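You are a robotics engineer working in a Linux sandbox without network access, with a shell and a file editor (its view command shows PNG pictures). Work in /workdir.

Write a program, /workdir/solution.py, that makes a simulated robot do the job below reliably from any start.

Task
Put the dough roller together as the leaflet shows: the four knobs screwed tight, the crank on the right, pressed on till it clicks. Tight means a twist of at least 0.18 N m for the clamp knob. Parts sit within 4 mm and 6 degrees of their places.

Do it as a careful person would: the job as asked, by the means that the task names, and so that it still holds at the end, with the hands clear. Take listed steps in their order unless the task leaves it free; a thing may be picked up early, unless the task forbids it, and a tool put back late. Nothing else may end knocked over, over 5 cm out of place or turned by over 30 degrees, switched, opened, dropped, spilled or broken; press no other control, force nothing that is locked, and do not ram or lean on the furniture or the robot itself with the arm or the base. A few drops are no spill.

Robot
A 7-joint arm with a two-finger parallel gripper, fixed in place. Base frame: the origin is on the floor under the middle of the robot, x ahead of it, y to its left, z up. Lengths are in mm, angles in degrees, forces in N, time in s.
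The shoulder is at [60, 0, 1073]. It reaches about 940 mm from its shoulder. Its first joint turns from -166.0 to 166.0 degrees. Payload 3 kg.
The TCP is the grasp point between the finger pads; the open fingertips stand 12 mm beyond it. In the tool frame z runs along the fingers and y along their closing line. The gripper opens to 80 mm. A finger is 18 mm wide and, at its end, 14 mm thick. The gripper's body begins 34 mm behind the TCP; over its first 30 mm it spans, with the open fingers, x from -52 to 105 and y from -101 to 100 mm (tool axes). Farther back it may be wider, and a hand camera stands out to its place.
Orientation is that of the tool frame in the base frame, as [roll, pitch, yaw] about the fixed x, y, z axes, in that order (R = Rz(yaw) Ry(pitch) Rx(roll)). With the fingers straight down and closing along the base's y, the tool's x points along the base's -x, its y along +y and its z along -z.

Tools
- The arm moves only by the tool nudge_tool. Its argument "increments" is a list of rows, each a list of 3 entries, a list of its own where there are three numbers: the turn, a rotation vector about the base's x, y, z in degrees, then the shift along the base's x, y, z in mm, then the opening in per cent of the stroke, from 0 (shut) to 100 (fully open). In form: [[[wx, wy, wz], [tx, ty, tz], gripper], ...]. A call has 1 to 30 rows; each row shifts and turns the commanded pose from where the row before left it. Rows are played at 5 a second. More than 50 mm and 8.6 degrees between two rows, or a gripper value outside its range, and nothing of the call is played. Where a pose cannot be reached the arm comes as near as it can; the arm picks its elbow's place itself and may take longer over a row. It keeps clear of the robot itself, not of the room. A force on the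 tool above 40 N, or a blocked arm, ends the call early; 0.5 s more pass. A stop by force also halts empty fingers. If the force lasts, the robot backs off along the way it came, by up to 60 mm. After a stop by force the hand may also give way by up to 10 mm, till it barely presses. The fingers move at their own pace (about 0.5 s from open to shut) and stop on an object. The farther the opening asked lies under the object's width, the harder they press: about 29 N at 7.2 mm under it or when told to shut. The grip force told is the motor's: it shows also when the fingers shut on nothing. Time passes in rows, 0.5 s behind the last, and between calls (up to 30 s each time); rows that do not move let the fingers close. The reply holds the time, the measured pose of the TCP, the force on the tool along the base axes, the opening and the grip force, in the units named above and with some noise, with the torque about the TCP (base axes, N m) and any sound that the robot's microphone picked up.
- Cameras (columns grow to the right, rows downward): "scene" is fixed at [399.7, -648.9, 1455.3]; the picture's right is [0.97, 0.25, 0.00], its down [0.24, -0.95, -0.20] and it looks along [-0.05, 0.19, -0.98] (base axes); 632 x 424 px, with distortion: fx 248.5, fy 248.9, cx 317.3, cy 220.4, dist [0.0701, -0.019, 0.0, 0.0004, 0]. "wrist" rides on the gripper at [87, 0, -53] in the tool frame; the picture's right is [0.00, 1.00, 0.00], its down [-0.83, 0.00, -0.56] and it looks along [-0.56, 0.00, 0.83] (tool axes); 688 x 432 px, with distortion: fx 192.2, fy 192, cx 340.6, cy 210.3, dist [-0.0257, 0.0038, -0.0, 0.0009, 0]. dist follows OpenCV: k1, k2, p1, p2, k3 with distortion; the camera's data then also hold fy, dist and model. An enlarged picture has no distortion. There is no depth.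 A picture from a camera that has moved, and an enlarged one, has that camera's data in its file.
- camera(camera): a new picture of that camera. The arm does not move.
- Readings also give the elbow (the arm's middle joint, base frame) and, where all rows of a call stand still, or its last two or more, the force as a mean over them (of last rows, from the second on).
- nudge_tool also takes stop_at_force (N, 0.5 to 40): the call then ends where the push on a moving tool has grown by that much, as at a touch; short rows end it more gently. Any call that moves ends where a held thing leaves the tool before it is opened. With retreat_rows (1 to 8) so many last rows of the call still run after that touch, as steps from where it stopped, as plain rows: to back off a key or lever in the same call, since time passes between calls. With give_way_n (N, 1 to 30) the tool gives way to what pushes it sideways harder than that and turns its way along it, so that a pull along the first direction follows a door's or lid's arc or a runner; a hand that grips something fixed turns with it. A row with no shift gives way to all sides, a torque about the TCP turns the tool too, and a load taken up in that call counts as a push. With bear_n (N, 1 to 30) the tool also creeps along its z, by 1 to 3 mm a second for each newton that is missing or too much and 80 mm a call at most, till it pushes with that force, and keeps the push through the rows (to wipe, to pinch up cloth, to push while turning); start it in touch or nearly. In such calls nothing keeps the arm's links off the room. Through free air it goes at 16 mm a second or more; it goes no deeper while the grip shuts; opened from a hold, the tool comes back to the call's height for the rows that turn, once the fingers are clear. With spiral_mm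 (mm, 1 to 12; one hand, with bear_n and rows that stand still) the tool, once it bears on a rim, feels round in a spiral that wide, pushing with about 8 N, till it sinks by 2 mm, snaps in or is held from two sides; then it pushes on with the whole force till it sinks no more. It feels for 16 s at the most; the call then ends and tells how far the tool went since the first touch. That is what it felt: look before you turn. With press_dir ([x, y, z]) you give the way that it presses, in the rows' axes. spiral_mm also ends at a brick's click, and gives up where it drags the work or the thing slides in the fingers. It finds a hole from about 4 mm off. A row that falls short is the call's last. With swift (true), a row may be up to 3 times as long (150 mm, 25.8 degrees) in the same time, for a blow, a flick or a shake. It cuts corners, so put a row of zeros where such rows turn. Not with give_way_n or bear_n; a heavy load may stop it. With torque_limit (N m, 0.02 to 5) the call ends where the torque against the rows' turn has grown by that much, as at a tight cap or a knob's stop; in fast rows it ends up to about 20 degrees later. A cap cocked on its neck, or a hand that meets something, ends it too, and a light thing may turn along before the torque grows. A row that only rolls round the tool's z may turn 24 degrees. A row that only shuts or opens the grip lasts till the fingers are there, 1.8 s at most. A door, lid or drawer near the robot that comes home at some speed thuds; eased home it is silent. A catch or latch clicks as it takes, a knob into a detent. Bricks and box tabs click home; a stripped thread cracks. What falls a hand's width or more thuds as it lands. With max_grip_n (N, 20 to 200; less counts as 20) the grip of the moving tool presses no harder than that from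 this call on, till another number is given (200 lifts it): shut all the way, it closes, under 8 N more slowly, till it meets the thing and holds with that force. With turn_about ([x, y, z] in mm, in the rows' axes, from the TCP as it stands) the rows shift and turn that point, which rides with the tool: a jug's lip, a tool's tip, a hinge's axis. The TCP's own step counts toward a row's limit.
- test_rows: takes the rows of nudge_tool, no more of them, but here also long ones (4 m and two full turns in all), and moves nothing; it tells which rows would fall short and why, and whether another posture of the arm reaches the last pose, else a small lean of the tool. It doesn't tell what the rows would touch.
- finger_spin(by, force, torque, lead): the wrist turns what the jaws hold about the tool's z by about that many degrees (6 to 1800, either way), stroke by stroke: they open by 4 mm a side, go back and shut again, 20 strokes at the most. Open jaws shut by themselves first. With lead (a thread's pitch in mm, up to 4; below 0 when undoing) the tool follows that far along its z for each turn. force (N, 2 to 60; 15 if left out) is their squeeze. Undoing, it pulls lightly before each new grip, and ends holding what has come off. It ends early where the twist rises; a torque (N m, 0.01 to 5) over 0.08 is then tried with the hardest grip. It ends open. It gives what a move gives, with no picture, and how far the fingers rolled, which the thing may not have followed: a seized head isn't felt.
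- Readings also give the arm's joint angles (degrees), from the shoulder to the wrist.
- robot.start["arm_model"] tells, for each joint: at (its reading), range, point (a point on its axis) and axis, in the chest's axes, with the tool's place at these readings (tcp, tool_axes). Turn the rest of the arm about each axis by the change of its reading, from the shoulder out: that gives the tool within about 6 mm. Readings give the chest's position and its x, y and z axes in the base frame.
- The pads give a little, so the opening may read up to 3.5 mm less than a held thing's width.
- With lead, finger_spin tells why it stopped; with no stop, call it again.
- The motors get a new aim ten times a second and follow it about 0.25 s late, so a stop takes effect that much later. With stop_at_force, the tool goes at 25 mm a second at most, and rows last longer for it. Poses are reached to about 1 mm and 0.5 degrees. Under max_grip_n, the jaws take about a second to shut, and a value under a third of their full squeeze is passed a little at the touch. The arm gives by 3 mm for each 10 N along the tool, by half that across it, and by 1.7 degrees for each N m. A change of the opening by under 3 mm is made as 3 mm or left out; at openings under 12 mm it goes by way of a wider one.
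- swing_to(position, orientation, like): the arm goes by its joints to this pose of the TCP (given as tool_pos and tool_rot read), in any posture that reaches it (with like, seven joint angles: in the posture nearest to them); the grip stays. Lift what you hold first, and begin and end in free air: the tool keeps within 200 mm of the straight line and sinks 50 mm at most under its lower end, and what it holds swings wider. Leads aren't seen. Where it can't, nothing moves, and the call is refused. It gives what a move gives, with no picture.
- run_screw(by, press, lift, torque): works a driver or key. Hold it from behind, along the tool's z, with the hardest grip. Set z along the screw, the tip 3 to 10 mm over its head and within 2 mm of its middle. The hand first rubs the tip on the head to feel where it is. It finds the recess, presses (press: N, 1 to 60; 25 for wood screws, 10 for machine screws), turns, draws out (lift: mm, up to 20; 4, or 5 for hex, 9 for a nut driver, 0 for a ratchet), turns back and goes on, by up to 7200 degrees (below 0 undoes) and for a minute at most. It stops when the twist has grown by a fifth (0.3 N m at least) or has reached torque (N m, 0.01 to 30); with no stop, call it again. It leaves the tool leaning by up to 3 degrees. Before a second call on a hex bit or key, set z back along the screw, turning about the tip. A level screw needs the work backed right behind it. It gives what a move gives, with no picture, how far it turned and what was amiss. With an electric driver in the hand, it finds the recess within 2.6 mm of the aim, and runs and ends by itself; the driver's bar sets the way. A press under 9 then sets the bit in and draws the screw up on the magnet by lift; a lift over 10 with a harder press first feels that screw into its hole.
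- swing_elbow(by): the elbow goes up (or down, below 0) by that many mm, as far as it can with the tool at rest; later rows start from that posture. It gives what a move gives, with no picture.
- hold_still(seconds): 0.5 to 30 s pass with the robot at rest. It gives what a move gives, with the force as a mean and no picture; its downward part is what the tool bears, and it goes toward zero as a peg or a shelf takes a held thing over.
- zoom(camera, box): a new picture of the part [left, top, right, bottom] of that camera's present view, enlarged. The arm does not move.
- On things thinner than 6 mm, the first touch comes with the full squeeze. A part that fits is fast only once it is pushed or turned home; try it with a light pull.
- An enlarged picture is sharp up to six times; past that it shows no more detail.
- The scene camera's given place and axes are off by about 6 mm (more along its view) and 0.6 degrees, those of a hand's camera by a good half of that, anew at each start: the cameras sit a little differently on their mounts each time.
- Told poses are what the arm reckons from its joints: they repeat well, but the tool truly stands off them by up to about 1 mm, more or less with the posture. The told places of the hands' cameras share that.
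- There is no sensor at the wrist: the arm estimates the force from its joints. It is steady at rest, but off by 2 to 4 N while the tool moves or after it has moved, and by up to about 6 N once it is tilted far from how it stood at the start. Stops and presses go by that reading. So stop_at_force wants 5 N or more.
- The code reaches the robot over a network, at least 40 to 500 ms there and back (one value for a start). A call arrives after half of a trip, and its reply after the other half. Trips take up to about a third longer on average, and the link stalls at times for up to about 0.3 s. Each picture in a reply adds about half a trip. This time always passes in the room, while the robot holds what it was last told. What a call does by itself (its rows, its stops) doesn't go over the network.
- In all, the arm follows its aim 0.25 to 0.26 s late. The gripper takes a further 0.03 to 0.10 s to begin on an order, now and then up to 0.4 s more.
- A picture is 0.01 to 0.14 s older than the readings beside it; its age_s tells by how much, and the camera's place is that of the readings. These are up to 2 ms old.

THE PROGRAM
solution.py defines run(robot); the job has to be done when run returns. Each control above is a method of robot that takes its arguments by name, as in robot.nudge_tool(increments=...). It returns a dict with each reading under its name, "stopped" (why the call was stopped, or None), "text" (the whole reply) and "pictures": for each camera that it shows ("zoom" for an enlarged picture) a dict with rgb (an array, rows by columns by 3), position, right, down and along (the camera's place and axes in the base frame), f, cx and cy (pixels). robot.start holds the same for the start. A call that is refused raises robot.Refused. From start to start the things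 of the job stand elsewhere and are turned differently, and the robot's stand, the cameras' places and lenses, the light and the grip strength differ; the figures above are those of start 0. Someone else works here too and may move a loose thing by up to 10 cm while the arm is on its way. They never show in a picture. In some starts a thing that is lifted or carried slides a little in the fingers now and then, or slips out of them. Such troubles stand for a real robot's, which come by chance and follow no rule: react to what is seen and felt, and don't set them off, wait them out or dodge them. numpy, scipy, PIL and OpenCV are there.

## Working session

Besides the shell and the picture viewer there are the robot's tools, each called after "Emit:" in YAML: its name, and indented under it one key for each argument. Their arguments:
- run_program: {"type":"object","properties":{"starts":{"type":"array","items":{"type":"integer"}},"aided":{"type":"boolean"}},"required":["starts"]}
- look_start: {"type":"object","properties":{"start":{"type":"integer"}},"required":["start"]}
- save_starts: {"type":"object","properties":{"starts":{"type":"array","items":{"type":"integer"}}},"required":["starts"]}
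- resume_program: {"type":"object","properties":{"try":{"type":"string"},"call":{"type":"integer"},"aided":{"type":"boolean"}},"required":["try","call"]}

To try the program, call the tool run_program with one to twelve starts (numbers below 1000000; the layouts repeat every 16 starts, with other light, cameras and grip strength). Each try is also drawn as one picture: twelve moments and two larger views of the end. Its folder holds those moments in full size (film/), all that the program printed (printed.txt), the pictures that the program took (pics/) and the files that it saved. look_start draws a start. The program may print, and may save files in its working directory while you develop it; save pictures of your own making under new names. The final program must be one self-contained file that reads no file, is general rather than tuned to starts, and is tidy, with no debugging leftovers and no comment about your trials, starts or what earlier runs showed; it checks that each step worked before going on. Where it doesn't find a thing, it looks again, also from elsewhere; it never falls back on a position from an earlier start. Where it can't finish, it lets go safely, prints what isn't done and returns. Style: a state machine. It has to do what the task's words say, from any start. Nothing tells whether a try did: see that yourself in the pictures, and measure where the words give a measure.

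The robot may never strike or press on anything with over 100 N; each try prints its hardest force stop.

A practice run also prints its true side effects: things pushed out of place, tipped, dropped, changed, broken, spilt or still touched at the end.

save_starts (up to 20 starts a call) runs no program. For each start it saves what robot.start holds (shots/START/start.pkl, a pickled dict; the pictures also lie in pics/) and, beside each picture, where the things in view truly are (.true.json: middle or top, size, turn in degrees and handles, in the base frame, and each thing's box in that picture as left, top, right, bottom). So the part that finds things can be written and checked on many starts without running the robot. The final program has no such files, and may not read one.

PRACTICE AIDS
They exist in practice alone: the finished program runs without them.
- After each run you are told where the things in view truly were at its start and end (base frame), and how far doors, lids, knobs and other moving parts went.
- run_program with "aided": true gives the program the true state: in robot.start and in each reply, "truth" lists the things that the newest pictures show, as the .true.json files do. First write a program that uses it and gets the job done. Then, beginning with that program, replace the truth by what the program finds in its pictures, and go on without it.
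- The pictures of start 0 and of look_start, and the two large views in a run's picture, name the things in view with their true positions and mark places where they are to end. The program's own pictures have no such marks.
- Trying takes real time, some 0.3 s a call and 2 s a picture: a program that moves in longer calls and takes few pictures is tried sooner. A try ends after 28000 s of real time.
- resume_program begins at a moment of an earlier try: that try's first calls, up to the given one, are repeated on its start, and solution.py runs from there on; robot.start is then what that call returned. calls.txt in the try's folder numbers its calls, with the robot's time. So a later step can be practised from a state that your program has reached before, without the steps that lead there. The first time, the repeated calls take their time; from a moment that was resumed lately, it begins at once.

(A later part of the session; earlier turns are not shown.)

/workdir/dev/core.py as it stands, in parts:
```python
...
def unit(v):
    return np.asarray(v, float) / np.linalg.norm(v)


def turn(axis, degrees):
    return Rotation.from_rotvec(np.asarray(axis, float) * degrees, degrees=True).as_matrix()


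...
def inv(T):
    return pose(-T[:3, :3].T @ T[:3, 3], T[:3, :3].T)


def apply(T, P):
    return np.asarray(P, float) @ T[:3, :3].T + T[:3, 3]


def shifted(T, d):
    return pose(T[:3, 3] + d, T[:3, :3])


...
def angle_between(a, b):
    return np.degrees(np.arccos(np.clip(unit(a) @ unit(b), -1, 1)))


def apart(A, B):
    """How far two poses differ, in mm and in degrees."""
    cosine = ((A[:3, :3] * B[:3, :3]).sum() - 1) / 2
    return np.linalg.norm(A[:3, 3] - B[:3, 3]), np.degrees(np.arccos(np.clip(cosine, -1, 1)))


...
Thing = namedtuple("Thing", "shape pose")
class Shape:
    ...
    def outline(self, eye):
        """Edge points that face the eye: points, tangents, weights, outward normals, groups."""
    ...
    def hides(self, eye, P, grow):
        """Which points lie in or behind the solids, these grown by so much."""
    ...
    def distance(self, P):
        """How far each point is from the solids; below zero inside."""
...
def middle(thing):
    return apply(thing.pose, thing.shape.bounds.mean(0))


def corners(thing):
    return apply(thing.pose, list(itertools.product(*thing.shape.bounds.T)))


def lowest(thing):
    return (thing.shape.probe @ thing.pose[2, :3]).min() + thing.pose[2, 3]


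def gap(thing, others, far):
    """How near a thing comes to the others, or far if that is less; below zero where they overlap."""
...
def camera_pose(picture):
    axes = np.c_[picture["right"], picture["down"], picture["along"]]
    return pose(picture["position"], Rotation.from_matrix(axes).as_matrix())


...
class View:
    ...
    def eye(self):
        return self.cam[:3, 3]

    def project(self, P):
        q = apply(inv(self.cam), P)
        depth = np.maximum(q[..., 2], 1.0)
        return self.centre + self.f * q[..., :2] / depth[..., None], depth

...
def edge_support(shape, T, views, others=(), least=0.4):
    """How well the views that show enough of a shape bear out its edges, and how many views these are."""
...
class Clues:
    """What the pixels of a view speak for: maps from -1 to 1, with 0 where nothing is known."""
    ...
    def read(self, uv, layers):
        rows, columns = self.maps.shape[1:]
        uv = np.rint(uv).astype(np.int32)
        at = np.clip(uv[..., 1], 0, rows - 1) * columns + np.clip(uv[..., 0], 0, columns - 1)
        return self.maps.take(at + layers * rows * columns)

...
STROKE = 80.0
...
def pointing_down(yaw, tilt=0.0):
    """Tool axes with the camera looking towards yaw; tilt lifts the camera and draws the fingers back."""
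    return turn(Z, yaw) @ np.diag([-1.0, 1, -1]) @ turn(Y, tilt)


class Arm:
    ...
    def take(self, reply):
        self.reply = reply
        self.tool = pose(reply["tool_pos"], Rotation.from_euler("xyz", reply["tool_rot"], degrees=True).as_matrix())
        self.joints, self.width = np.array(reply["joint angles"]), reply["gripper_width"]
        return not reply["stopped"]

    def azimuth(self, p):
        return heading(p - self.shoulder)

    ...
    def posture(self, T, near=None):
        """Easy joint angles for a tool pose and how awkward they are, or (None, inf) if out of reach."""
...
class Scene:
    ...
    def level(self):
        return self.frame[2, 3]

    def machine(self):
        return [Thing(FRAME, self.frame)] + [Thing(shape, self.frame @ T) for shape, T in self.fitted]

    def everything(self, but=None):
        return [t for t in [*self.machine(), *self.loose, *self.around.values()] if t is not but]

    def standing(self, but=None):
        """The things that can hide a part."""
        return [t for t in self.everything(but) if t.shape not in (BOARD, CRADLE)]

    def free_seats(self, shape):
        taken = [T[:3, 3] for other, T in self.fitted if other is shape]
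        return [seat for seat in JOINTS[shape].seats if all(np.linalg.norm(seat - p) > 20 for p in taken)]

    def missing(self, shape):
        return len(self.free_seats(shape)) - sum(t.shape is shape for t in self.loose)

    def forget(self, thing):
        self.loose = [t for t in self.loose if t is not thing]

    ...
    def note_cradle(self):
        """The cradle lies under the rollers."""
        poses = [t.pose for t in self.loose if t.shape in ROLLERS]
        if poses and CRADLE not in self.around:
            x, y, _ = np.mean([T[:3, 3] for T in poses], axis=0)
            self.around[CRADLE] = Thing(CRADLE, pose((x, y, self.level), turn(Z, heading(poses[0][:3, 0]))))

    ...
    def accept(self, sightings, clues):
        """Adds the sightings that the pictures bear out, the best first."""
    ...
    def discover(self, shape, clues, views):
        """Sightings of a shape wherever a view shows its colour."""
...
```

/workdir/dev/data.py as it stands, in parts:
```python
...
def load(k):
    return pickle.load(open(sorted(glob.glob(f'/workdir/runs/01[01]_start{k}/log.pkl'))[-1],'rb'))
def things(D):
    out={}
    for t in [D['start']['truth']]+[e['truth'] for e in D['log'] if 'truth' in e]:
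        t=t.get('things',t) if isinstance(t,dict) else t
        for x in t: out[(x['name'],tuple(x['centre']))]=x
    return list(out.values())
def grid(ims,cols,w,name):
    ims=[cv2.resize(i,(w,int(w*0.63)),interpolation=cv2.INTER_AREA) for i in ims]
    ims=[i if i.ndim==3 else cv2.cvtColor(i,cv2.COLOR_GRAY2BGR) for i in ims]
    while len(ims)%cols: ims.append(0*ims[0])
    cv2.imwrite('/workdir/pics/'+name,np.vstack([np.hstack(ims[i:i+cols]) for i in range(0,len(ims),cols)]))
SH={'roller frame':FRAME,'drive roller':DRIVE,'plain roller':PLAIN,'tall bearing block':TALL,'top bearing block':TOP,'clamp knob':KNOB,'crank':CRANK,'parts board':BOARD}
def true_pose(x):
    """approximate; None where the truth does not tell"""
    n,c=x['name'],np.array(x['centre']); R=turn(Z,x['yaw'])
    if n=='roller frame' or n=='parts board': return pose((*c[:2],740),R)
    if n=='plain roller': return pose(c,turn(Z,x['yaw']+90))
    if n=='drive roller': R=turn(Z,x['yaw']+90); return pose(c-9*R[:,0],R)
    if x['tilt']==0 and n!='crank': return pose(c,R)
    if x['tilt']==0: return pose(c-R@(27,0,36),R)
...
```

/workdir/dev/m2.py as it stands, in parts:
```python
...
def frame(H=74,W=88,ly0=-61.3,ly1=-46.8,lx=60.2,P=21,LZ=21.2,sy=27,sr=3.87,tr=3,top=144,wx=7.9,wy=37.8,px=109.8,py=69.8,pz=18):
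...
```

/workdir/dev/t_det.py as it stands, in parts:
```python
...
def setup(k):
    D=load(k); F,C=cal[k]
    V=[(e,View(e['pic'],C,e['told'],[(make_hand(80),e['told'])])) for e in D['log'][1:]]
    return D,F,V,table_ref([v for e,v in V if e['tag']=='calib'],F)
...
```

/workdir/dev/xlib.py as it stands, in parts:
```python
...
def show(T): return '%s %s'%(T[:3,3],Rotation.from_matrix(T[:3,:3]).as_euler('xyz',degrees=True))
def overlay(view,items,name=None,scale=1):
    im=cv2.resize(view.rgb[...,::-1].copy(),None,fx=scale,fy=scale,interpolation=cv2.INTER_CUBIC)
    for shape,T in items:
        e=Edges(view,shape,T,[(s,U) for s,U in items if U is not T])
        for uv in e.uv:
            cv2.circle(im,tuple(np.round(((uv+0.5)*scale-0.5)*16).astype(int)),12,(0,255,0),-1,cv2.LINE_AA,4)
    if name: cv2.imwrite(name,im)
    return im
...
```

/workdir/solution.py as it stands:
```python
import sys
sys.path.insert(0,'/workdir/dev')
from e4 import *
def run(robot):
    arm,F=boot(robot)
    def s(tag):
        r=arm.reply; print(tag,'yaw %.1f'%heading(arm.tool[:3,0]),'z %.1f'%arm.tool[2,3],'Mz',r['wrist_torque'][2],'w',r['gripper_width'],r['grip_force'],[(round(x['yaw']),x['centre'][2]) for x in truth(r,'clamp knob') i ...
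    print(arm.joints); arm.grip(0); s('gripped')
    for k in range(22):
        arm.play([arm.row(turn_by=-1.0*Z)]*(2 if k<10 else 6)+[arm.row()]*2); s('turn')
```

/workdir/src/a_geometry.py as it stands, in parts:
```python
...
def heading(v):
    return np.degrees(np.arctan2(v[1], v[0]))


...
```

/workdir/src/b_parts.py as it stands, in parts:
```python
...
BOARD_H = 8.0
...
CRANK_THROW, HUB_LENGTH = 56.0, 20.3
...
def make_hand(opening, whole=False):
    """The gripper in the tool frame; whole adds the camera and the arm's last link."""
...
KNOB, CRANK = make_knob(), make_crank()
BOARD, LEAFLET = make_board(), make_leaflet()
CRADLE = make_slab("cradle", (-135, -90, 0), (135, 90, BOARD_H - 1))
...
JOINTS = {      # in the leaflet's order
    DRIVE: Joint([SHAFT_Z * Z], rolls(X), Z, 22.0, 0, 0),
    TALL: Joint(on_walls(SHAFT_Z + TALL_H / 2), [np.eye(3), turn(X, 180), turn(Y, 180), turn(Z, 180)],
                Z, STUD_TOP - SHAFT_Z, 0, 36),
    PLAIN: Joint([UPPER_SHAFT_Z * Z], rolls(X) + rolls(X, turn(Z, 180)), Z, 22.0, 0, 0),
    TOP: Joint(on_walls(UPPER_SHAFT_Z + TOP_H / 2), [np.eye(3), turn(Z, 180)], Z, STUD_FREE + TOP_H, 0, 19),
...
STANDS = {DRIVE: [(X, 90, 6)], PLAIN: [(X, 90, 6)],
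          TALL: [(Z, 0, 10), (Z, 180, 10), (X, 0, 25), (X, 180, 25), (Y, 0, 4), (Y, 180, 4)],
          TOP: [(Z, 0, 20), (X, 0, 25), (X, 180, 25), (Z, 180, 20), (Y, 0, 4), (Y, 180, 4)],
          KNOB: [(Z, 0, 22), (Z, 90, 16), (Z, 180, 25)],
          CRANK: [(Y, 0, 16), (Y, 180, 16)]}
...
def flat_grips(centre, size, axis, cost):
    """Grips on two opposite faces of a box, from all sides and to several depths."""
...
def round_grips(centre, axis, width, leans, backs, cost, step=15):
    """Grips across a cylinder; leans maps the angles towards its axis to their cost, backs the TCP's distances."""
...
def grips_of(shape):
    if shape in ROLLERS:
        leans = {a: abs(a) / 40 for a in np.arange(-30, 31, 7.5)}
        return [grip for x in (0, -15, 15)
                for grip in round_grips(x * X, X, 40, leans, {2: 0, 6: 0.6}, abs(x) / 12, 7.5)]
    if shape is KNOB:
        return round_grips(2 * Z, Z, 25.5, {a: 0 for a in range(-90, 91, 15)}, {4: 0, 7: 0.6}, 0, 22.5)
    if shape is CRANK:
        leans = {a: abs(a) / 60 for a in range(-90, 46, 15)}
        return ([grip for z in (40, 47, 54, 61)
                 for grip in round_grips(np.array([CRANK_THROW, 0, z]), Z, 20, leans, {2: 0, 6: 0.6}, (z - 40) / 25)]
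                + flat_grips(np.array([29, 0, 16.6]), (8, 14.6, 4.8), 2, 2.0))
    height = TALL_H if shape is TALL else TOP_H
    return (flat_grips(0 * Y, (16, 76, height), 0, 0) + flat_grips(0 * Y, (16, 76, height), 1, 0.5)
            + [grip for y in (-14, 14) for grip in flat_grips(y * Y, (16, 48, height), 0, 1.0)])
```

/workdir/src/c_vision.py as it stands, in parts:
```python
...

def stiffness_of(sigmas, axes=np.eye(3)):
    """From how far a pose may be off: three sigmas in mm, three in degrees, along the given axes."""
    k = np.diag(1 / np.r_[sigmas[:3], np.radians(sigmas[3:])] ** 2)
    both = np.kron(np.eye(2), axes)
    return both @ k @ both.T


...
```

```bash
cd /workdir && cat > /tmp/a.py <<'E'
import sys; sys.path.insert(0,'/workdir/dev')
from data import *
D=load(21); print(D['start'].keys()); print([ (e['tag'],list(e.keys())) for e in D['log']][:3]); print([e['tag'] for e in D['log']])
print(things(D)[-3:])
for k in range(16,32):
    D=load(k); T={x['name']:x for x in things(D)}; print(k,[ (n[:7],T[n]['centre'][:2],T[n]['yaw']) for n in T if 'leaf' in n or 'cradle' in n], D['start']['tool_pos'])
E
python3 /tmp/a.py | cut -c1-400; cat dev/par.sh
```

```text
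dict_keys(['stopped', 'text', 't', 'tool_pos', 'tool_rot', 'contact_force', 'wrist_torque', 'gripper_width', 'grip_force', 'joint angles', 'elbow', 'chest position', 'chest axes', 'truth', 'pictures', 'arm_model'])
[('scene', ['tag', 'pic']), ('survey', ['tag', 'pic', 'tool', 'told', 'w', 'q', 'truth', 'box']), ('survey', ['tag', 'pic', 'tool', 'told', 'w', 'q', 'truth', 'box'])]
['scene', 'survey', 'survey', 'survey', 'calib', 'calib', 'calib', 'calib', 'calib', 'near', 'near', 'near', 'close', 'near', 'near', 'close', 'near', 'close', 'near', 'close', 'near', 'close', 'near', 'close', 'near', 'near', 'close']
[{'name': 'parts board', 'centre': [610.0, -360.0, 751.0], 'size': [210.0, 250.0, 22.0], 'yaw': -90.0, 'tilt': 0, 'foot_top_z': [740.0, 762.0]}, {'name': 'leaflet', 'centre': [978.0, -88.0, 873.0], 'size': [420.0, 193.0, 265.0], 'yaw': -90.0, 'tilt': 0, 'foot_top_z': [740.0, 1005.0]}, {'name': 'roller cradle', 'centre': [590.0, 234.0, 747.0], 'size': [160.0, 250.0, 15.0], 'yaw': -82.0, 'tilt': 0, 
16 [('leaflet', [841.0, -607.0], -135.0), ('roller ', [721.0, -259.0], -124.0)] [13.3, -497.1, 1058.7]
17 [('roller ', [-188.0, 490.0], 15.0), ('leaflet', [43.0, 839.0], -2.0)] [-75.8, 479.0, 1078.0]
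18 [('leaflet', [749.0, 740.0], -45.0), ('roller ', [282.0, 660.0], -42.0)] [443.3, 62.7, 1004.3]
19 [('leaflet', [996.0, 69.0], -84.0), ('roller ', [599.0, 347.0], -86.0)] [392.7, -399.0, 1001.0]
20 [('leaflet', [566.0, 778.0], -48.0), ('roller ', [163.0, 621.0], -55.0)] [412.6, 371.7, 1054.3]
21 [('leaflet', [978.0, -88.0], -90.0), ('roller ', [590.0, 234.0], -82.0)] [390.2, -287.9, 1012.0]
22 [('roller ', [698.0, -231.0], -132.0), ('leaflet', [800.0, -594.0], -141.0)] [448.5, -115.1, 1045.0]
23 [('roller ', [766.0, -239.0], -140.0), ('leaflet', [917.0, -633.0], -143.0)] [529.3, -81.9, 1019.5]
24 [('roller ', [-140.0, 600.0], -12.0), ('leaflet', [222.0, 993.0], -1.0)] [64.8, 483.1, 1096.5]
25 [('roller ', [618.0, -307.0], -130.0), ('leaflet', [638.0, -752.0], -129.0)] [348.4, -315.9, 1077.4]
26 [('roller ', [154.0, 680.0], -54.0), ('leaflet', [600.0, 746.0], -35.0)] [150.1, 410.4, 992.6]
27 [('leaflet', [573.0, 827.0], -51.0), ('roller ', [66.0, 837.0], -29.0)] [36.7, 417.8, 1003.9]
28 [('leaflet', [574.0, 888.0], -44.0), ('roller ', [201.0, 711.0], -41.0)] [406.2, 28.9, 1052.1]
29 [('leaflet', [106.0, 929.0], -3.0), ('roller ', [-258.0, 561.0], 10.0)] [133.6, 468.9, 1086.8]
30 [('roller ', [144.0, 625.0], -64.0), ('leaflet', [631.0, 630.0], -44.0)] [122.7, 364.8, 1035.4]
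31 [('roller ', [173.0, 664.0], -44.0), ('leaflet', [621.0, 721.0], -34.0)] [154.0, 421.9, 1089.9]
#!/bin/bash
# par.sh script [args]: runs it on starts 16..31 in two halves
s=$1; shift
(python3 $s "$@" 16 17 18 19 20 21 22 23 > /tmp/a.txt 2>&1 & python3 $s "$@" 24 25 26 27 28 29 30 31 > /tmp/b.txt 2>&1; wait); cat /tmp/a.txt /tmp/b.txt
```

```bash
cd /workdir && cat > src/g_plan.py <<'E'


# --------------------------------------------------------------------------
# Planning: how to take a part, fit it or put it down, and where to look from
# --------------------------------------------------------------------------

MAX_LEAN = 62.0                     # of the fingers, from the vertical
LEAST_ROOM, AMPLE_ROOM = 1.5, 25.0
APPROACH = 65.0                     # the hand comes in straight over this distance
STANDOFF = 9.0                      # a part is lined up this far from where it enters
SIGHT = unit([-0.3, 0, 1])          # a line of sight that passes the fingers, in tool axes

Grasp = namedtuple("Grasp", "grip opening")
Insertion = namedtuple("Insertion", "seat depth")       # the part's pose in the frame; how far out it is let go


def cheapest(options, refine, tries):
    """The best of (cost, option) pairs as (cost, result); refine(option) gives a further cost and the result."""
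    best = (np.inf, None)
    for cost, option in sorted(options, key=lambda pair: pair[0])[:tries]:
        if cost > best[0] - 0.3:
            break
        extra, result = refine(option)
        if cost + extra < best[0]:
            best = (cost + extra, result)
    return best


def crowding(room):
    return np.inf if room < LEAST_ROOM else max(0, 5 - room) ** 2 / 6


def drawn_back(T, mm):
    return shifted(T, -mm * T[:3, 2])


def hand_at(T, opening):
    return Thing(make_hand(round(min(opening, STROKE)), True), T)


def share_seen(thing, eye, others):
    """How much of a thing's outline the other things leave in view."""
    E = thing.shape.outline(apply(inv(thing.pose), eye))
    hidden = np.zeros(len(E), bool)
    for shape, T in others:
        hidden |= shape.hides(apply(inv(T), eye), apply(inv(T) @ thing.pose, E[:, :3]), 0.0)
    return 1 - E[hidden, 6].sum() / E[:, 6].sum()


class Planner:
    def __init__(self, arm, scene):
        self.arm, self.scene = arm, scene

    def effort(self, T):
        """How awkward a tool pose is for the arm."""
        lean = angle_between(T[:3, 2], -Z)
        return np.inf if lean > MAX_LEAN else (lean / 35) ** 2 + (T[2, 1] / 0.4) ** 2 + self.arm.posture(T)[1]

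    def room(self, things, far, but=None):
        """How far things are from the table and all that is on it, or far if that is less."""
        others = self.scene.everything(but)
        for thing in things:
            far = gap(thing, others, min(far, lowest(thing) - self.scene.level))
        return far

    def way_in(self, T, opening, but=None):
        """The room that the open hand has at T and on its way there."""
        return self.room([hand_at(drawn_back(T, mm), opening) for mm in (0, 20, 45)], 6.0, but)

    def grasp(self, thing, use, failed=()):
        """The best way to take a loose part; use(held, width) tells what it costs to go on from there."""
        floor = max(self.scene.level, lowest(thing))

        def refine(grip):
            T, held = thing.pose @ grip.tool, Thing(thing.shape, inv(grip.tool))
            ways = []
            for opening in sorted({min(grip.width + spare, STROKE) for spare in (20, 12, 7)}, reverse=True):
                hand = hand_at(T, opening)
                room = gap(hand, [thing], min(6.0, lowest(hand) - floor + 1))
                if room > LEAST_ROOM:
                    room = min(room, self.way_in(T, opening, thing) - 1)
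                ways.append((crowding(room), opening))
                if room > 4:
                    break
            cost, opening = min(ways, key=lambda way: way[0])
            if np.isfinite(cost):
                cost += 3 * (1 - share_seen(held, self.arm.mount[:3, 3], [hand_at(np.eye(4), grip.width)._replace(
                    shape=make_hand(round(grip.width)))])) ** 2 + use(held, grip.width)[0]
            return cost, Grasp(grip, opening)

        options = []
        for grip in grips_of(thing.shape):
            T = thing.pose @ grip.tool
            if T[2, 2] < -0.4 and lowest(hand_at(T, grip.width + 7)) > floor + LEAST_ROOM:
                again = sum(np.all(np.less(apart(T, other), (10, 25))) for other in failed)
                options.append((grip.cost + self.effort(T) + 2 * again, grip))
        return cheapest([pair for pair in options if np.isfinite(pair[0])], refine, 500)

    def tool_for(self, seat, held, out):
        """The tool's pose that holds a part so many mm out of its seat."""
        return self.scene.frame @ shifted(seat, out * JOINTS[held.shape].way) @ inv(held.pose)

    def insertion(self, held, width, seats=None):
        """The best way to bring a held part to a free seat."""
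        joint = JOINTS[held.shape]

        def refine(seat):
            if self.arm.posture(self.tool_for(seat, held, joint.mouth + STANDOFF))[0] is None:
                return np.inf, None
            best = (np.inf, None)
            for early in np.arange(0, joint.early + 1, 3):
                if early / 15 < best[0]:
                    T = self.tool_for(seat, held, joint.stop + early)
                    room = self.way_in(T, width + 8)
                    if room > LEAST_ROOM:
                        room = self.room([hand_at(self.tool_for(seat, held, joint.mouth), width)], room)
                    best = min(best, (early / 15 + crowding(room), Insertion(seat, joint.stop + early)),
                               key=lambda pair: pair[0])
            return best

        options = []
        for seat in (pose(p, R) for p in seats or self.scene.free_seats(held.shape) for R in joint.turns):
            T = self.tool_for(seat, held, joint.stop)
            if T[2, 2] < -0.4:
                topples = 2 * max(0, seat[2, 0]) if held.shape is CRANK else 0
                options.append((self.effort(T) + topples, seat))
        return cheapest([pair for pair in options if np.isfinite(pair[0])], refine, 12)

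    def free_spots(self, size):
        """Places on the board, or on the table between the things, with so much room all round."""
        scene, spots = self.scene, []
        ground = [scene.machine()[0], *scene.around.values()]
        hull = cv2.convexHull(np.float32([c[:2] for thing in ground for c in corners(thing)]))
        P = scene.frame[:3, 3] + np.mgrid[-440:441:20, -440:441:20, 0:1].reshape(3, -1).T
        P = P[[cv2.pointPolygonTest(hull, (p[0], p[1]), True) > size for p in P.tolist()]]

        def clear(P, things):
            return np.all([shape.distance(apply(inv(T), P + 8 * Z)) > size for shape, T in things], axis=0)

        spots += list(P[clear(P, scene.everything())])
        if BOARD in scene.around:
            P = apply(scene.around[BOARD].pose, np.mgrid[-105 + size:60 - size:15, -125 + size:125 - size:15,
                                                         BOARD_H:BOARD_H + 1].reshape(3, -1).T)
            spots += list(P[clear(P, scene.standing())])
        return spots

    def attitudes(self, held):
        """The tilts of the tool at which a held part can be let go on a level place, with their costs."""
        found = []
        for rank, (axis, angle, slack) in enumerate(STANDS[held.shape]):
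            off, tilt = min((abs(angle_between(pointing_down(0, tilt) @ held.pose[:3, :3] @ axis, Z) - angle)
                             + abs(tilt) / 50, tilt) for tilt in np.arange(-55, 56, 2.5))
            if off < slack:
                found.append((2 * rank + off / slack + (tilt / 45) ** 2, tilt))
        return found

    def resting(self, held, width):
        """The tool's pose that puts a held part down where it is easy to take again."""
        def refine(T):
            return crowding(self.way_in(T, width + 8)), T

        spots = self.free_spots(held.shape.radius + 12)
        spots.sort(key=lambda p: abs(np.linalg.norm((p - self.arm.shoulder)[:2]) - 520))
        options = []
        for (cost, tilt), spot, yaw in itertools.product(self.attitudes(held), spots[:40:4], range(0, 360, 45)):
            T = pose(R=pointing_down(self.arm.azimuth(spot) + yaw, tilt))
            part = Thing(held.shape, T @ held.pose)
            T[:3, 3] = spot - (*middle(part)[:2], lowest(part))
            options.append((cost + self.effort(T), T))
        return cheapest([pair for pair in options if np.isfinite(pair[0])], refine, 150)

    def view_pose(self, target, yaw, tilt, distance):
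        """A tool pose from which the camera sees the target; yaw counts from the way out from the robot."""
        R = pointing_down(self.arm.azimuth(target) + yaw, tilt)
        return pose(target - R @ (SIGHT * distance + self.arm.mount[:3, 3]), R)

    def vantages(self, thing, distance, riders, avoid=()):
        """Two tool poses with a free view of a thing from different sides; riders(T) is the hand with its load."""
        target, places = middle(thing), []
        others = [t for t in self.scene.standing() if np.linalg.norm(middle(t) - target) > 8]
        for yaw, tilt in itertools.product(range(-135, 181, 45), (-15, 5, 25)):
            for farther in (0, 50, 100):
                T = self.view_pose(target, yaw, tilt, distance + farther)
                q, cost = self.arm.posture(T)
                if q is not None and self.room(riders(T, q), AMPLE_ROOM) >= AMPLE_ROOM:
                    cost += farther / 60 + 8 * (1 - share_seen(thing, (T @ self.arm.mount)[:3, 3], others))
                    cost += sum(np.all(np.less(apart(T, other), (60, 15))) for other in avoid)
                    places.append((cost, T, q, T[:3, :3] @ SIGHT))
                    break

        def pair_cost(pair):
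            (a, _, qa, first), (b, _, qb, second) = pair
            travel = np.abs(qa - self.arm.joints).max() + np.abs(qb - qa).max()
            return a + b + travel / 150 + (max(0, 45 - angle_between(first, second)) / 10) ** 2

        return [place[1] for place in min(itertools.permutations(places, 2), key=pair_cost, default=places)]
E
python3 - <<'E'
import re
p='/workdir/src/g_plan.py'; s=open(p).read()
s=s.replace("""                cost += 3 * (1 - share_seen(held, self.arm.mount[:3, 3], [hand_at(np.eye(4), grip.width)._replace(
                    shape=make_hand(round(grip.width)))])) ** 2 + use(held, grip.width)[0]
""","""                fingers = Thing(make_hand(round(grip.width)), np.eye(4))
                cost += 3 * (1 - share_seen(held, self.arm.mount[:3, 3], [fingers])) ** 2 + use(held, grip.width)[0]
""")
open(p,'w').write(s)
p='/workdir/src/b_parts.py'; s=open(p).read()
s=s.replace("""    return (flat_grips(0 * Y, (16, 76, height), 0, 0) + flat_grips(0 * Y, (16, 76, height), 1, 0.5)
            + [grip for y in (-14, 14) for grip in flat_grips(y * Y, (16, 48, height), 0, 1.0)])""",
"""    return (flat_grips(0 * Y, (16, 76, height), 0, 0) + flat_grips(0 * Y, (16, 76, height), 1, 0.5)
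            + [grip for y in (-14, 14) for axis in (0, 2) for grip in flat_grips(y * Y, (16, 48, height), axis, 1.0)])""")
open(p,'w').write(s)
E
cat > build.py <<'E'
"""build.py [-|--final|experiment.py]: concatenates src/*.py into dev/core.py; solution.py becomes that, or the experiment"""
import sys,glob
core=''.join(open(f).read() for f in sorted(glob.glob('/workdir/src/[a-z]_*.py')))
open('/workdir/dev/core.py','w').write(core)
a=sys.argv[1:]
if a==['--final']:
    open('/workdir/solution.py','w').write('\n'.join(l for l in core.split('\n') if not l.endswith('# dbg')).rstrip()+'\n')
elif a!=['-']:
    open('/workdir/solution.py','w').write(open(a[0]).read() if a else core)
E
python3 build.py - && cat > dev/t_plan.py <<'E'
from t_det import *
import os,core
def fake_arm(D):
    a=Arm.__new__(Arm); st=D['start']; m=st['arm_model']
    a.shoulder=np.add(st['chest position'],m['point'][0]); a.limits=np.array(m['range']); a.take(st)
    a.mount=inv(a.tool)@camera_pose(st['pictures']['wrist']); a.opening=80; return a
def scene_of(k):
    f=f'/workdir/dev/scene{k}.pkl'; D,F,V,ref=setup(k); sc=Scene(F,ref); S={s.name:s for s in (*JOINTS,BOARD,CRADLE,LEAFLET)}
    if not os.path.exists(f):
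        T=things(D)
        for x in T:
            P=true_pose(x) if x['name'] in SH else None
            if P is not None and SH[x['name']] in JOINTS and not any(t.shape is SH[x['name']] and np.linalg.norm(t.pose[:3,3]-P[:3,3])<15 for t in sc.loose): sc.loose.append(Thing(SH[x['name']],P))
        x=[x for x in T if x['name']=='parts board'][0]; sc.around[BOARD]=Thing(BOARD,true_pose(x))
        x=[x for x in T if x['name']=='leaflet'][0]; sc.around[LEAFLET]=Thing(LEAFLET,pose((*x['centre'][:2],740),turn(Z,x['yaw'])))
        sc.note_cradle(); keep=list(sc.loose)
        views=[v for e,v in V if e['tag'] in('near','survey')]
        clues=[Clues(v,740,ref,sc.standing()) for v in views]
        for shape in JOINTS:
            if sc.missing(shape): sc.accept([s for c in clues for s in sc.discover(shape,c,views)],clues)
        pickle.dump(([(t.shape.name,t.pose) for t in sc.loose],[(t.shape.name,t.pose) for t in sc.around.values()]),open(f,'wb'))
    L,A=pickle.load(open(f,'rb')); sc.loose=[Thing(S[n],T) for n,T in L]; sc.around={S[n]:Thing(S[n],T) for n,T in A}
    return fake_arm(D),sc
if __name__=='__main__':
  for k in map(int,sys.argv[1:]):
    arm,sc=scene_of(k); P=Planner(arm,sc); out=[]; t00=time.time()
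    for shape in JOINTS:
        while sc.free_seats(shape):
            L=[t for t in sc.loose if t.shape is shape]
            if not L: out.append('MISSING '+shape.name); sc.fitted.append((shape,pose(sc.free_seats(shape)[0],JOINTS[shape].turns[0]))); continue
            t0=time.time(); c,g=P.grasp(L[0],P.insertion); dt=time.time()-t0
            if g is None:
                out.append('NONE %s %.0fs'%(shape.name,dt)); sc.forget(L[0]); sc.fitted.append((shape,pose(sc.free_seats(shape)[0],JOINTS[shape].turns[0]))); continue
            held=Thing(shape,inv(g.grip.tool)); ci,ins=P.insertion(held,g.grip.width)
            l1=angle_between((L[0].pose@g.grip.tool)[:3,2],-Z); l2=angle_between(P.tool_for(ins.seat,held,0)[:3,2],-Z)
            out.append('%s%.1f w%d l%.0f/%.0f%s%s'%(shape.name[:2],c,g.grip.width,l1,l2,' e%d'%(ins.depth-JOINTS[shape].stop) if ins.depth>JOINTS[shape].stop else '',' %.0fs'%dt if dt>2.5 else ''))
            sc.forget(L[0]); sc.fitted.append((shape,ins.seat))
    print(k%16,'%.0fs'%(time.time()-t00),' | '.join(out),flush=True)
E
cd dev && timeout 560 ./par.sh t_plan.py
```

```text
0 10s dr0.1 w40 l0/0 | ta0.0 w16 l0/0 | ta0.1 w16 l0/0 | pl0.1 w40 l0/0 | to1.9 w76 l0/0 | to1.8 w16 l0/0 e18 | kn0.4 w25 l0/0 | kn0.4 w25 l0/0 | kn0.4 w25 l0/0 | kn0.4 w25 l0/0 | cr2.1 w20 l2/15
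1 13s dr0.2 w40 l0/0 | ta0.0 w16 l0/0 | ta0.0 w16 l0/0 | pl0.1 w40 l0/0 | to1.8 w16 l0/0 e18 3s | to1.9 w76 l0/0 | kn0.4 w25 l0/0 | kn0.4 w25 l0/0 | kn0.4 w25 l0/0 | kn0.5 w25 l0/0 | cr2.3 w20 l3/21
2 10s dr0.1 w40 l0/0 | ta0.0 w16 l0/0 | ta1.9 w16 l9/15 e9 | pl0.1 w40 l0/0 | to1.9 w76 l0/0 | to1.8 w16 l0/0 e18 | kn0.4 w25 l0/0 | kn0.4 w25 l0/0 | kn0.4 w25 l0/0 | kn0.7 w25 l0/0 | NONE crank 0s
3 10s dr0.1 w40 l0/0 | ta0.0 w16 l0/0 | ta0.2 w16 l9/0 | pl0.1 w40 l0/0 | to1.9 w76 l0/0 | to1.9 w76 l0/0 | kn0.4 w25 l0/0 | kn0.4 w25 l0/0 | kn0.4 w25 l0/0 | kn0.4 w25 l0/0 | NONE crank 0s
4 12s dr0.2 w40 l0/0 | ta0.0 w16 l0/0 | ta0.0 w16 l0/0 | pl0.1 w40 l0/0 | to2.1 w76 l0/0 | to1.8 w16 l0/0 e18 | kn0.4 w25 l0/0 | kn0.4 w25 l0/0 | kn0.4 w25 l0/0 | kn6.3 w25 l45/45 | NONE crank 1s
5 10s dr0.2 w40 l0/0 | ta0.0 w16 l0/0 | ta0.0 w16 l0/0 | pl0.1 w40 l0/0 | to1.8 w16 l0/0 e18 3s | to1.8 w16 l0/0 e18 | kn0.4 w25 l0/0 | kn0.4 w25 l0/0 | kn0.4 w25 l0/0 | kn0.4 w25 l0/0 | NONE crank 1s
6 13s dr0.1 w40 l0/0 | ta0.0 w16 l0/0 | ta2.8 w16 l25/30 e9 | pl0.1 w40 l0/0 | to1.8 w16 l0/0 e18 3s | to1.8 w16 l0/0 e18 | kn0.4 w25 l0/0 | kn0.4 w25 l0/0 | kn0.4 w25 l0/0 | kn0.4 w25 l0/0 | cr5.0 w20 l30/60 3s
7 10s dr0.2 w40 l0/0 | ta0.0 w16 l0/0 | ta7.7 w76 l45/45 | pl0.1 w40 l0/0 | to1.9 w76 l0/0 | to1.8 w16 l0/0 e18 | kn0.4 w25 l0/0 | kn0.4 w25 l0/0 | kn0.4 w25 l0/0 | kn1.6 w25 l0/0 | NONE crank 0s
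8 12s dr0.2 w40 l0/0 | ta2.3 w16 l30/30 e9 | ta0.0 w16 l0/0 | pl0.1 w40 l0/0 | to1.8 w16 l0/0 e18 | to1.8 w16 l0/0 e18 | kn0.4 w25 l0/0 | kn0.4 w25 l0/0 | kn0.4 w25 l0/0 | kn0.4 w25 l0/0 | NONE crank 1s
9 15s dr0.2 w40 l0/0 | ta0.0 w16 l0/0 | ta0.0 w16 l0/0 | pl0.1 w40 l0/0 | to1.8 w16 l0/0 e18 3s | to2.9 w76 l11/15 | kn0.4 w25 l0/0 | kn0.4 w25 l0/0 | kn0.4 w25 l0/0 | kn0.4 w25 l0/0 | cr4.6 w20 l45/45 6s
10 12s dr0.1 w40 l0/0 | ta1.0 w16 l0/0 | ta0.0 w16 l0/0 | pl0.1 w40 l0/0 | to1.9 w76 l0/0 | to1.8 w16 l0/0 e18 | kn0.4 w25 l0/0 | kn0.4 w25 l0/0 | kn0.4 w25 l0/0 | kn0.6 w25 l0/0 | cr5.0 w20 l30/60 3s
11 11s dr0.8 w40 l15/15 | ta0.0 w16 l0/0 | ta0.0 w16 l0/0 | pl2.4 w40 l24/24 | to1.8 w16 l0/0 e18 3s | to1.8 w16 l0/0 e18 | kn0.4 w25 l0/0 | kn0.4 w25 l0/0 | kn0.4 w25 l0/0 | kn0.6 w25 l0/0 | cr1.5 w20 l1/15
12 12s dr0.2 w40 l0/0 | ta0.0 w16 l0/0 | ta0.0 w16 l0/0 | pl0.1 w40 l0/0 | to1.8 w16 l0/0 e18 3s | to1.8 w16 l0/0 e18 | kn0.4 w25 l0/0 | kn0.6 w25 l0/0 | kn0.4 w25 l0/0 | kn0.4 w25 l0/0 | cr2.1 w20 l13/15
13 13s dr0.1 w40 l0/0 | ta0.0 w16 l0/0 | ta0.0 w16 l0/0 | pl0.1 w40 l0/0 | to1.8 w16 l0/0 e18 3s | to1.8 w16 l0/0 e18 | kn0.4 w25 l0/0 | kn0.4 w25 l0/0 | kn0.4 w25 l0/0 | kn2.2 w25 l9/0 | NONE crank 3s
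14 12s dr0.3 w40 l0/0 | ta0.0 w16 l0/0 | ta0.0 w16 l0/0 | pl0.1 w40 l0/0 | to2.8 w16 l0/0 e18 4s | to1.8 w16 l0/0 e18 | kn0.4 w25 l0/0 | kn0.4 w25 l0/0 | kn0.4 w25 l0/0 | kn0.5 w25 l0/0 | cr3.0 w20 l2/15
15 13s dr0.2 w40 l0/0 | ta0.0 w16 l0/0 | ta7.4 w76 l30/60 | pl0.1 w40 l0/0 | to1.8 w16 l0/0 e18 3s | to1.8 w16 l0/0 e18 | kn0.4 w25 l0/0 | kn0.4 w25 l0/0 | kn0.4 w25 l0/0 | kn0.4 w25 l0/0 | cr2.2 w20 l12/15
```

```bash
cd /workdir/dev && cat > /tmp/a.py <<'E'
import sys; sys.path.insert(0,'/workdir/dev')
from t_plan import *
for k in (21,18,19,20,23,24,29):
    arm,sc=scene_of(k); P=Planner(arm,sc)
    cr=[t for t in sc.loose if t.shape is CRANK][0]; sc.loose=[cr]
    for s in list(JOINTS)[:-1]:
        for p in JOINTS[s].seats: sc.fitted.append((s,pose(p,JOINTS[s].turns[0])))
    print(k,show(cr.pose),'low',lowest(cr).round(1),'level',sc.level.round(1),'handle',apply(cr.pose,(56,0,47)),'in board',apply(inv(sc.around[BOARD].pose)@cr.pose,(56,0,47)),'r',np.hypot(*(middle(cr)-arm.shoulder)[:2]).round())
    c,g=P.grasp(cr,lambda h,w:(0,0)); print('  grasp only',c)
    if g: print('  ins',P.insertion(Thing(CRANK,inv(g.grip.tool)),20)[0],show(g.grip.tool))
E
python3 /tmp/a.py
```

```text
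21 [ 764.5  -438.09  754.58] [  89.84   -3.32 -121.68] low 742.6 level 740.0 handle [ 695.15 -460.98  757.95] in board [100.98  85.15  17.95] r 795.0
  grasp only inf
18 [852.09 251.92 760.06] [  90.2     2.06 -127.68] low 747.9 level 740.0 handle [780.68 236.36 757.89] in board [75.18 58.72 17.89] r 789.0
  grasp only inf
19 [ 770.99 -354.89  751.9 ] [  80.21    6.24 -122.5 ] low 740.1 level 740.0 handle [ 701.56 -377.69  753.76] in board [117.69  91.56  13.76] r 757.0
  grasp only inf
20 [654.53 243.93 764.99] [102.98  -0.64 -12.15] low 741.1 level 740.2 handle [699.75 187.34 755.06] in board [113.96  54.47  15.06] r 647.0
  grasp only 2.5604719719358773
  ins inf [57.5   5.6  38.45] [ -0. -75.  75.]
23 [ 279.98 -738.23  756.79] [102.12  -8.08 -11.03] low 740.8 level 740.2 handle [ 326.97 -794.21  754.89] in board [120.37  82.15  14.89] r 814.0
  grasp only 3.1463773736296106
  ins inf [56.   5.2 37. ] [  0.  60. -90.]
24 [591.2  693.87 753.98] [  90.98   -6.57 -101.02] low 741.7 level 740.7 handle [534.42 648.16 759.59] in board [74.73 49.8  19.59] r 834.0
  grasp only inf
29 [488.4  637.85 752.55] [ 89.96  -6.56 -76.3 ] low 740.6 level 740.7 handle [455.91 572.67 758.98] in board [95.91 12.67 18.98] r 724.0
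  grasp only 3.2559703577933785
  ins inf [57.5   5.6  38.45] [   0.   75. -105.]
```

```bash
cd /workdir/dev && cat > /tmp/a.py <<'E'
import sys; sys.path.insert(0,'/workdir/dev')
from t_plan import *
ims=[]
for k in (21,18,19,20,23,24,29,16):
    arm,sc=scene_of(k); P=Planner(arm,sc); D,F,V,ref=setup(k)
    cr=[t for t in sc.loose if t.shape is CRANK][0]
    vs=[v for e,v in V if e['tag']=='near' and edge_support(*cr,[v]).views]
    v=min(vs,key=lambda v:np.linalg.norm(v.project(middle(cr))[0]-(344,216)))
    ims.append(overlay(v,[cr,sc.around[BOARD]]))
grid(ims,3,520,'m.png')
E
python3 /tmp/a.py
```

```text
(no output)
```

View /workdir/pics/m.png

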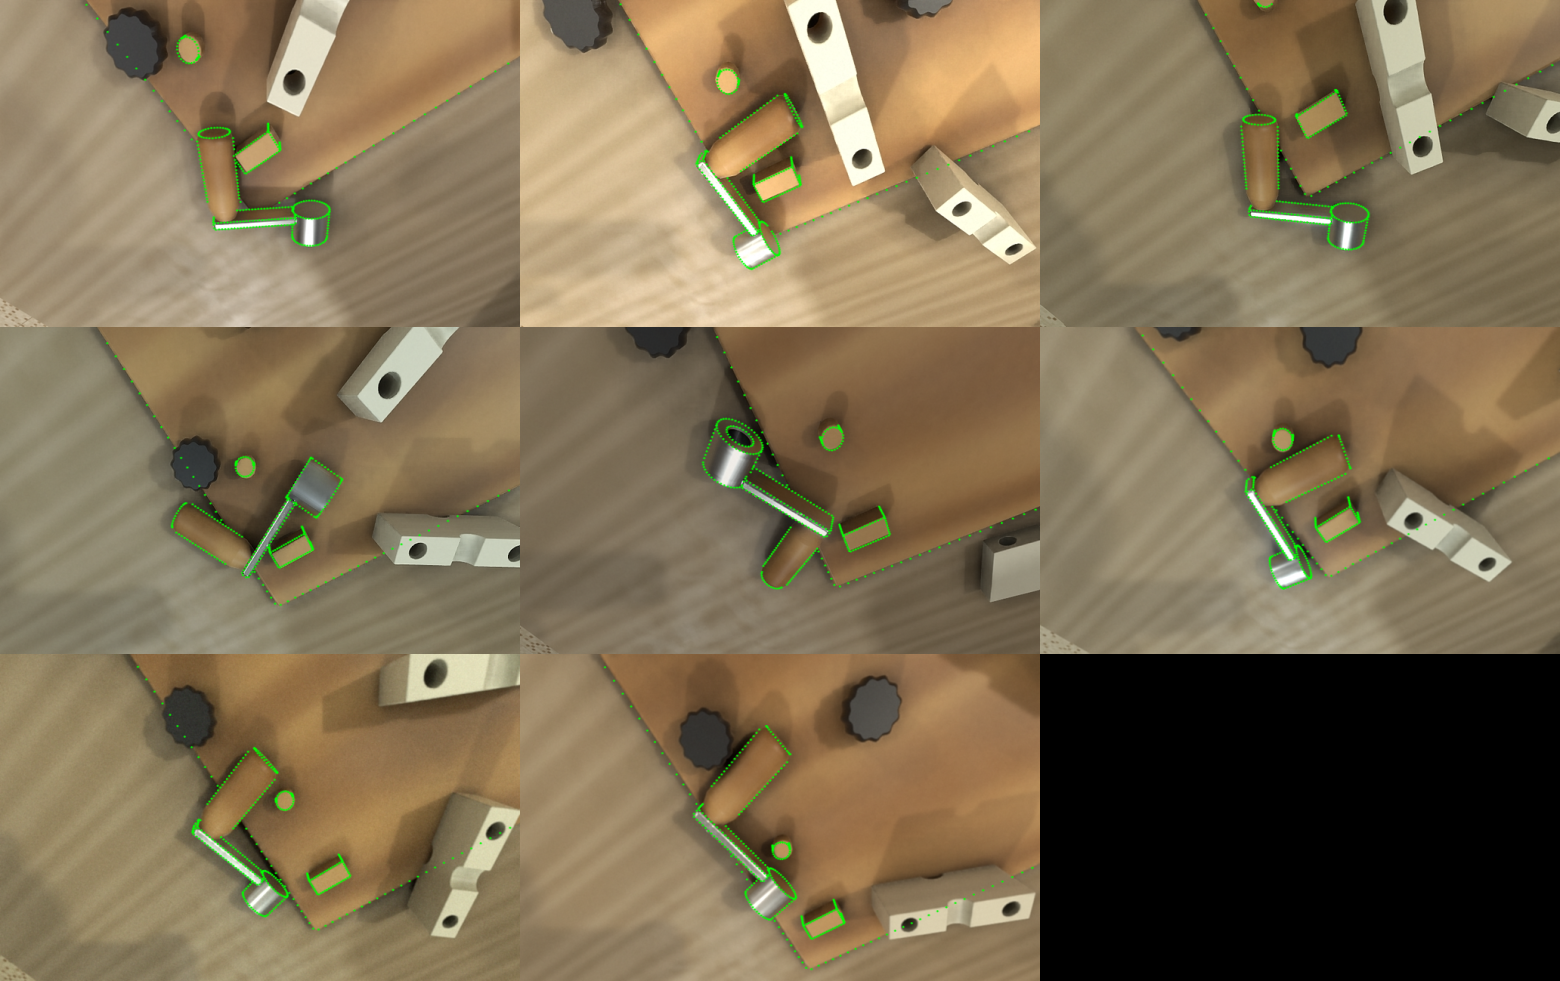

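```bash
cd /workdir && python3 - <<'E'
p='/workdir/src/b_parts.py'; s=open(p).read()
s=s.replace("""        return ([grip for z in (40, 47, 54, 61)
                 for grip in round_grips(np.array([CRANK_THROW, 0, z]), Z, 20, leans, {2: 0, 6: 0.6}, (z - 40) / 25)]
                + flat_grips(np.array([29, 0, 16.6]), (8, 14.6, 4.8), 2, 2.0))""",
"""        return ([grip for z in (34, 40, 47, 54, 61)
                 for grip in round_grips(CRANK_THROW * X + z * Z, Z, 20, leans, {3: 0, 6: 0.6}, abs(z - 40) / 20)]
                + [grip for x in (24, 29, 34) for grip in flat_grips(x * X + 16.6 * Z, (8, 14.6, 4.8), 2, 1.0)]
                + round_grips(2.5 * Z, Z, 24, {-15: 0.2, 0: 0, 15: 0.2}, {3: 0, 6: 0.6}, 2.0))""")
open(p,'w').write(s)
p='/workdir/src/g_plan.py'; s=open(p).read()
s=s.replace("""    def resting(self, held, width):
""","""    def easing(self, held, width):
        \"\"\"The cost of putting a held part down, wherever that may be.\"\"\"
        return min(self.attitudes(held), default=(np.inf, None))

    def resting(self, held, width):
""")
open(p,'w').write(s)
p='/workdir/src/c_vision.py'; s=open(p).read()
s=s.replace('''def stiffness_of(sigmas, axes=np.eye(3)):
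    """From how far a pose may be off: three sigmas in mm, three in degrees, along the given axes."""
    k = np.diag(1 / np.r_[sigmas[:3], np.radians(sigmas[3:])] ** 2)
    both = np.kron(np.eye(2), axes)
    return both @ k @ both.T
''','''def stiffness_of(sigmas, axes=np.eye(3), pivot=np.zeros(3)):
    """From how far a pose may be off along the given axes: three sigmas in mm (at the pivot), three in degrees."""
    k = np.diag(1 / np.r_[sigmas[:3], np.radians(sigmas[3:])] ** 2)
    J = np.kron(np.eye(2), axes.T)
    J[:3, 3:] = axes.T @ np.cross(np.eye(3), pivot).T
    return J.T @ k @ J
''')
open(p,'w').write(s)
p='/workdir/dev/t_plan.py'; s=open(p).read()
s=s.replace("""            if g is None:
""","""            if g is None:
                c,g=P.grasp(L[0],P.easing)
                if g:
                    sc.forget(L[0]); held=Thing(shape,inv(g.grip.tool)); c2,T=P.resting(held,g.grip.width); out.append('(down %.1f w%d l%.0f, %.1f)'%(c,g.grip.width,angle_between((L[0].pose@g.grip.tool)[:3,2],-Z),c2))
                    L=[Thing(shape,T@held.pose)]; sc.loose.append(L[0]); c,g=P.grasp(L[0],P.insertion); dt=time.time()-t0
            if g is None:
""").replace("' | '.join(out)","' | '.join(out[10:])")
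open(p,'w').write(s)
E
python3 build.py - && cd dev && timeout 560 ./par.sh t_plan.py
```

```text
0 10s cr2.1 w20 l2/15
1 16s cr2.3 w20 l15/15 5s
2 10s NONE crank 0s
3 10s NONE crank 1s
4 13s cr3.4 w20 l19/15 3s
5 10s cr3.4 w20 l19/21
6 14s cr5.0 w20 l30/60 3s
7 12s (down 3.6 w20 l20, 2.1) | cr1.2 w20 l0/15
8 13s NONE crank 1s
9 15s cr4.6 w20 l45/45 6s
10 12s cr5.0 w20 l30/60 3s
11 12s cr1.5 w20 l1/15
12 12s cr2.2 w20 l13/15
13 15s cr7.8 w20 l46/45 5s
14 13s cr3.2 w20 l2/15
15 13s cr2.2 w20 l12/15
```

```bash
cd /workdir/dev && cat > /tmp/a.py <<'E'
import sys; sys.path.insert(0,'/workdir/dev')
from t_plan import *
for k in (18,19,24):
    arm,sc=scene_of(k); P=Planner(arm,sc)
    cr=[t for t in sc.loose if t.shape is CRANK][0]; sc.loose=[cr]; floor=max(sc.level,lowest(cr))
    print(k,'hub r',np.hypot(*(cr.pose[:3,3]-arm.shoulder)[:2]).round(),'az',arm.azimuth(cr.pose[:3,3]).round(),'crank x',heading(cr.pose[:3,0]).round(),'z',heading(cr.pose[:3,2]).round())
    rows=[]
    for g in grips_of(CRANK):
        T=cr.pose@g.tool
        if T[2,2]<-0.4 and np.isfinite(P.effort(T)):
            h=hand_at(T,g.width+7)
            r=(lowest(h)-floor,gap(h,[cr],6),P.way_in(T,g.width+7,cr)-1)
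            rows.append((min(r),g.width,g.tool[:3,3].round(),round(angle_between(T[:3,2],-Z)),np.round(r,1),round(P.effort(T),1)))
    for w in (20,4.8,24):
        for r in sorted([r for r in rows if r[1]==w],key=lambda r:-r[0])[:3]: print('   ',*r[1:])
E
python3 /tmp/a.py
```

```text
18 hub r 831.0 az 18.0 crank x -128.0 z 142.0
    20 [58.  6. 61.] 17 [-4.   3.6 -4.6] 0.8
    20 [58.  6. 61.] 17 [-4.   3.6 -4.6] 0.8
    20 [56.  4. 65.] 45 [-1.7  3.5 -4.9] 2.0
    4.8 [39.  9. 17.] 32 [ 0.1  0.2 -5.8] 0.9
    4.8 [39.  9. 17.] 32 [ 4.3  0.2 -5.8] 1.2
    4.8 [39.  5. 17.] 47 [ 1.3 -4.3 -6. ] 2.2
    24 [2. 6. 2.] 17 [-2.4  1.7 -0.1] 1.1
    24 [2. 6. 2.] 17 [-2.4  1.7 -0.1] 1.1
    24 [2. 6. 4.] 23 [-4.4 -3.   0.7] 1.0
19 hub r 795.0 az -27.0 crank x -122.0 z 149.0
    20 [56.  6. 47.] 12 [3.2 3.5 0.4] 0.3
    20 [56.  6. 47.] 12 [3.2 3.5 0.4] 0.3
    20 [56.  6. 49.] 8 [ 3.9  3.6 -0. ] 0.1
    24 [0. 6. 4.] 8 [2.2 0.4 1.3] 0.1
    24 [0. 6. 4.] 8 [2.2 0.4 1.3] 0.1
    24 [-2.  6.  4.] 10 [1.1 1.4 0.2] 0.3
24 hub r 874.0 az 53.0 crank x -101.0 z 169.0
    20 [58.  6. 59.] 16 [ 5.7  3.6 -1.3] 1.8
    20 [58.  6. 59.] 16 [ 5.7  3.6 -1.3] 1.8
    20 [58.  6. 61.] 8 [ 7.5  3.6 -1.5] 0.2
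    4.8 [29.  9. 17.] 23 [9.  3.5 1.4] 0.6
    4.8 [29.  9. 17.] 23 [9.  3.5 1.4] 2.3
    4.8 [34.  9. 17.] 23 [9.6 3.6 1.4] 0.5
    24 [4. 4. 2.] 38 [-20.1  -8.3 -20.2] 4.6
    24 [4. 4. 2.] 38 [-20.1  -8.3 -20.2] 4.6
    24 [2. 2. 2.] 38 [-22.5  -8.3 -22.5] 5.0
```

```bash
cd /workdir && python3 - <<'E'
p='/workdir/src/b_parts.py'; s=open(p).read()
s=s.replace("""                + [grip for x in (24, 29, 34) for grip in flat_grips(x * X + 16.6 * Z, (8, 14.6, 4.8), 2, 1.0)]
                + round_grips(2.5 * Z, Z, 24, {-15: 0.2, 0: 0, 15: 0.2}, {3: 0, 6: 0.6}, 2.0))""",
"""                + flat_grips(CRANK_THROW * X + 42.4 * Z, (16, 16, 56.3), 2, 1.0)
                + flat_grips(29 * X + 16.6 * Z, (8, 14.6, 4.8), 2, 1.5)
                + flat_grips(HUB_LENGTH / 2 * Z, (18, 18, HUB_LENGTH), 2, 2.0))""")
open(p,'w').write(s)
E
python3 build.py - && cd dev && timeout 560 ./par.sh t_plan.py
```

```text
0 10s cr1.9 w56 l2/15
1 15s cr2.3 w20 l15/15 4s
2 10s cr2.1 w56 l2/15
3 11s NONE crank 1s
4 14s cr3.4 w20 l19/15 3s
5 10s cr2.6 w56 l3/15
6 14s cr5.0 w20 l30/60 3s
7 12s (down 3.6 w20 l20, 2.1) | cr1.2 w20 l0/15
8 12s cr2.1 w56 l8/15
9 15s cr4.6 w20 l45/45 6s
10 12s cr5.0 w20 l30/60 3s
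11 12s cr1.5 w20 l1/15
12 12s cr2.2 w20 l13/15
13 12s cr2.2 w56 l7/15
14 12s cr2.0 w56 l2/15
15 14s cr2.2 w20 l12/15
```

```bash
cd /workdir && python3 - <<'E'
p='/workdir/src/b_parts.py'; s=open(p).read()
s=s.replace("""Z, 20, leans, {3: 0, 6: 0.6}, abs(z - 40) / 20)]""","""Z, 20, leans, backs, abs(z - 40) / 20)]""")
s=s.replace("""        leans = {a: abs(a) / 60 for a in range(-90, 46, 15)}
""","""        leans, backs = {a: abs(a) / 60 for a in range(-90, 46, 15)}, {3: 0, 6: 0.6, 8: 1.8}
""")
open(p,'w').write(s)
p='/workdir/src/g_plan.py'; s=open(p).read()
s=s.replace("room = min(room, self.way_in(T, opening, thing) - 1)","room = min(room, self.way_in(T, opening, thing) - 0.5)")
open(p,'w').write(s)
E
python3 build.py - && cd dev && python3 t_plan.py 19 20 23 21 && sed -i 's/for k in (18,19,24)/for k in (19,)/; s/for w in (20,4.8,24)/for w in (20,4.8,56.3,20.3)/; s/cr)-1)/cr)-0.5)/' /tmp/a.py && python3 /tmp/a.py
```

```text
3 7s cr4.2 w20 l8/15
4 9s cr3.0 w20 l19/15 3s
7 9s (down 3.2 w20 l20, 2.1) | cr1.2 w20 l0/15 3s
5 7s cr2.5 w56 l3/15
19 hub r 795.0 az -27.0 crank x -122.0 z 149.0
    20 [56.  8. 47.] 12 [5.2 3.6 2.6] 0.3
    20 [56.  8. 47.] 12 [5.2 3.6 2.6] 0.3
    20 [56.  8. 49.] 8 [5.9 3.6 2.5] 0.1
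    56.3 [56. 10. 42.] 12 [2.2 3.3 1.8] 0.6
    56.3 [56. 10. 42.] 12 [2.2 3.3 1.8] 0.6
    56.3 [53. 10. 42.] 13 [2.1 3.3 1.7] 0.7
```

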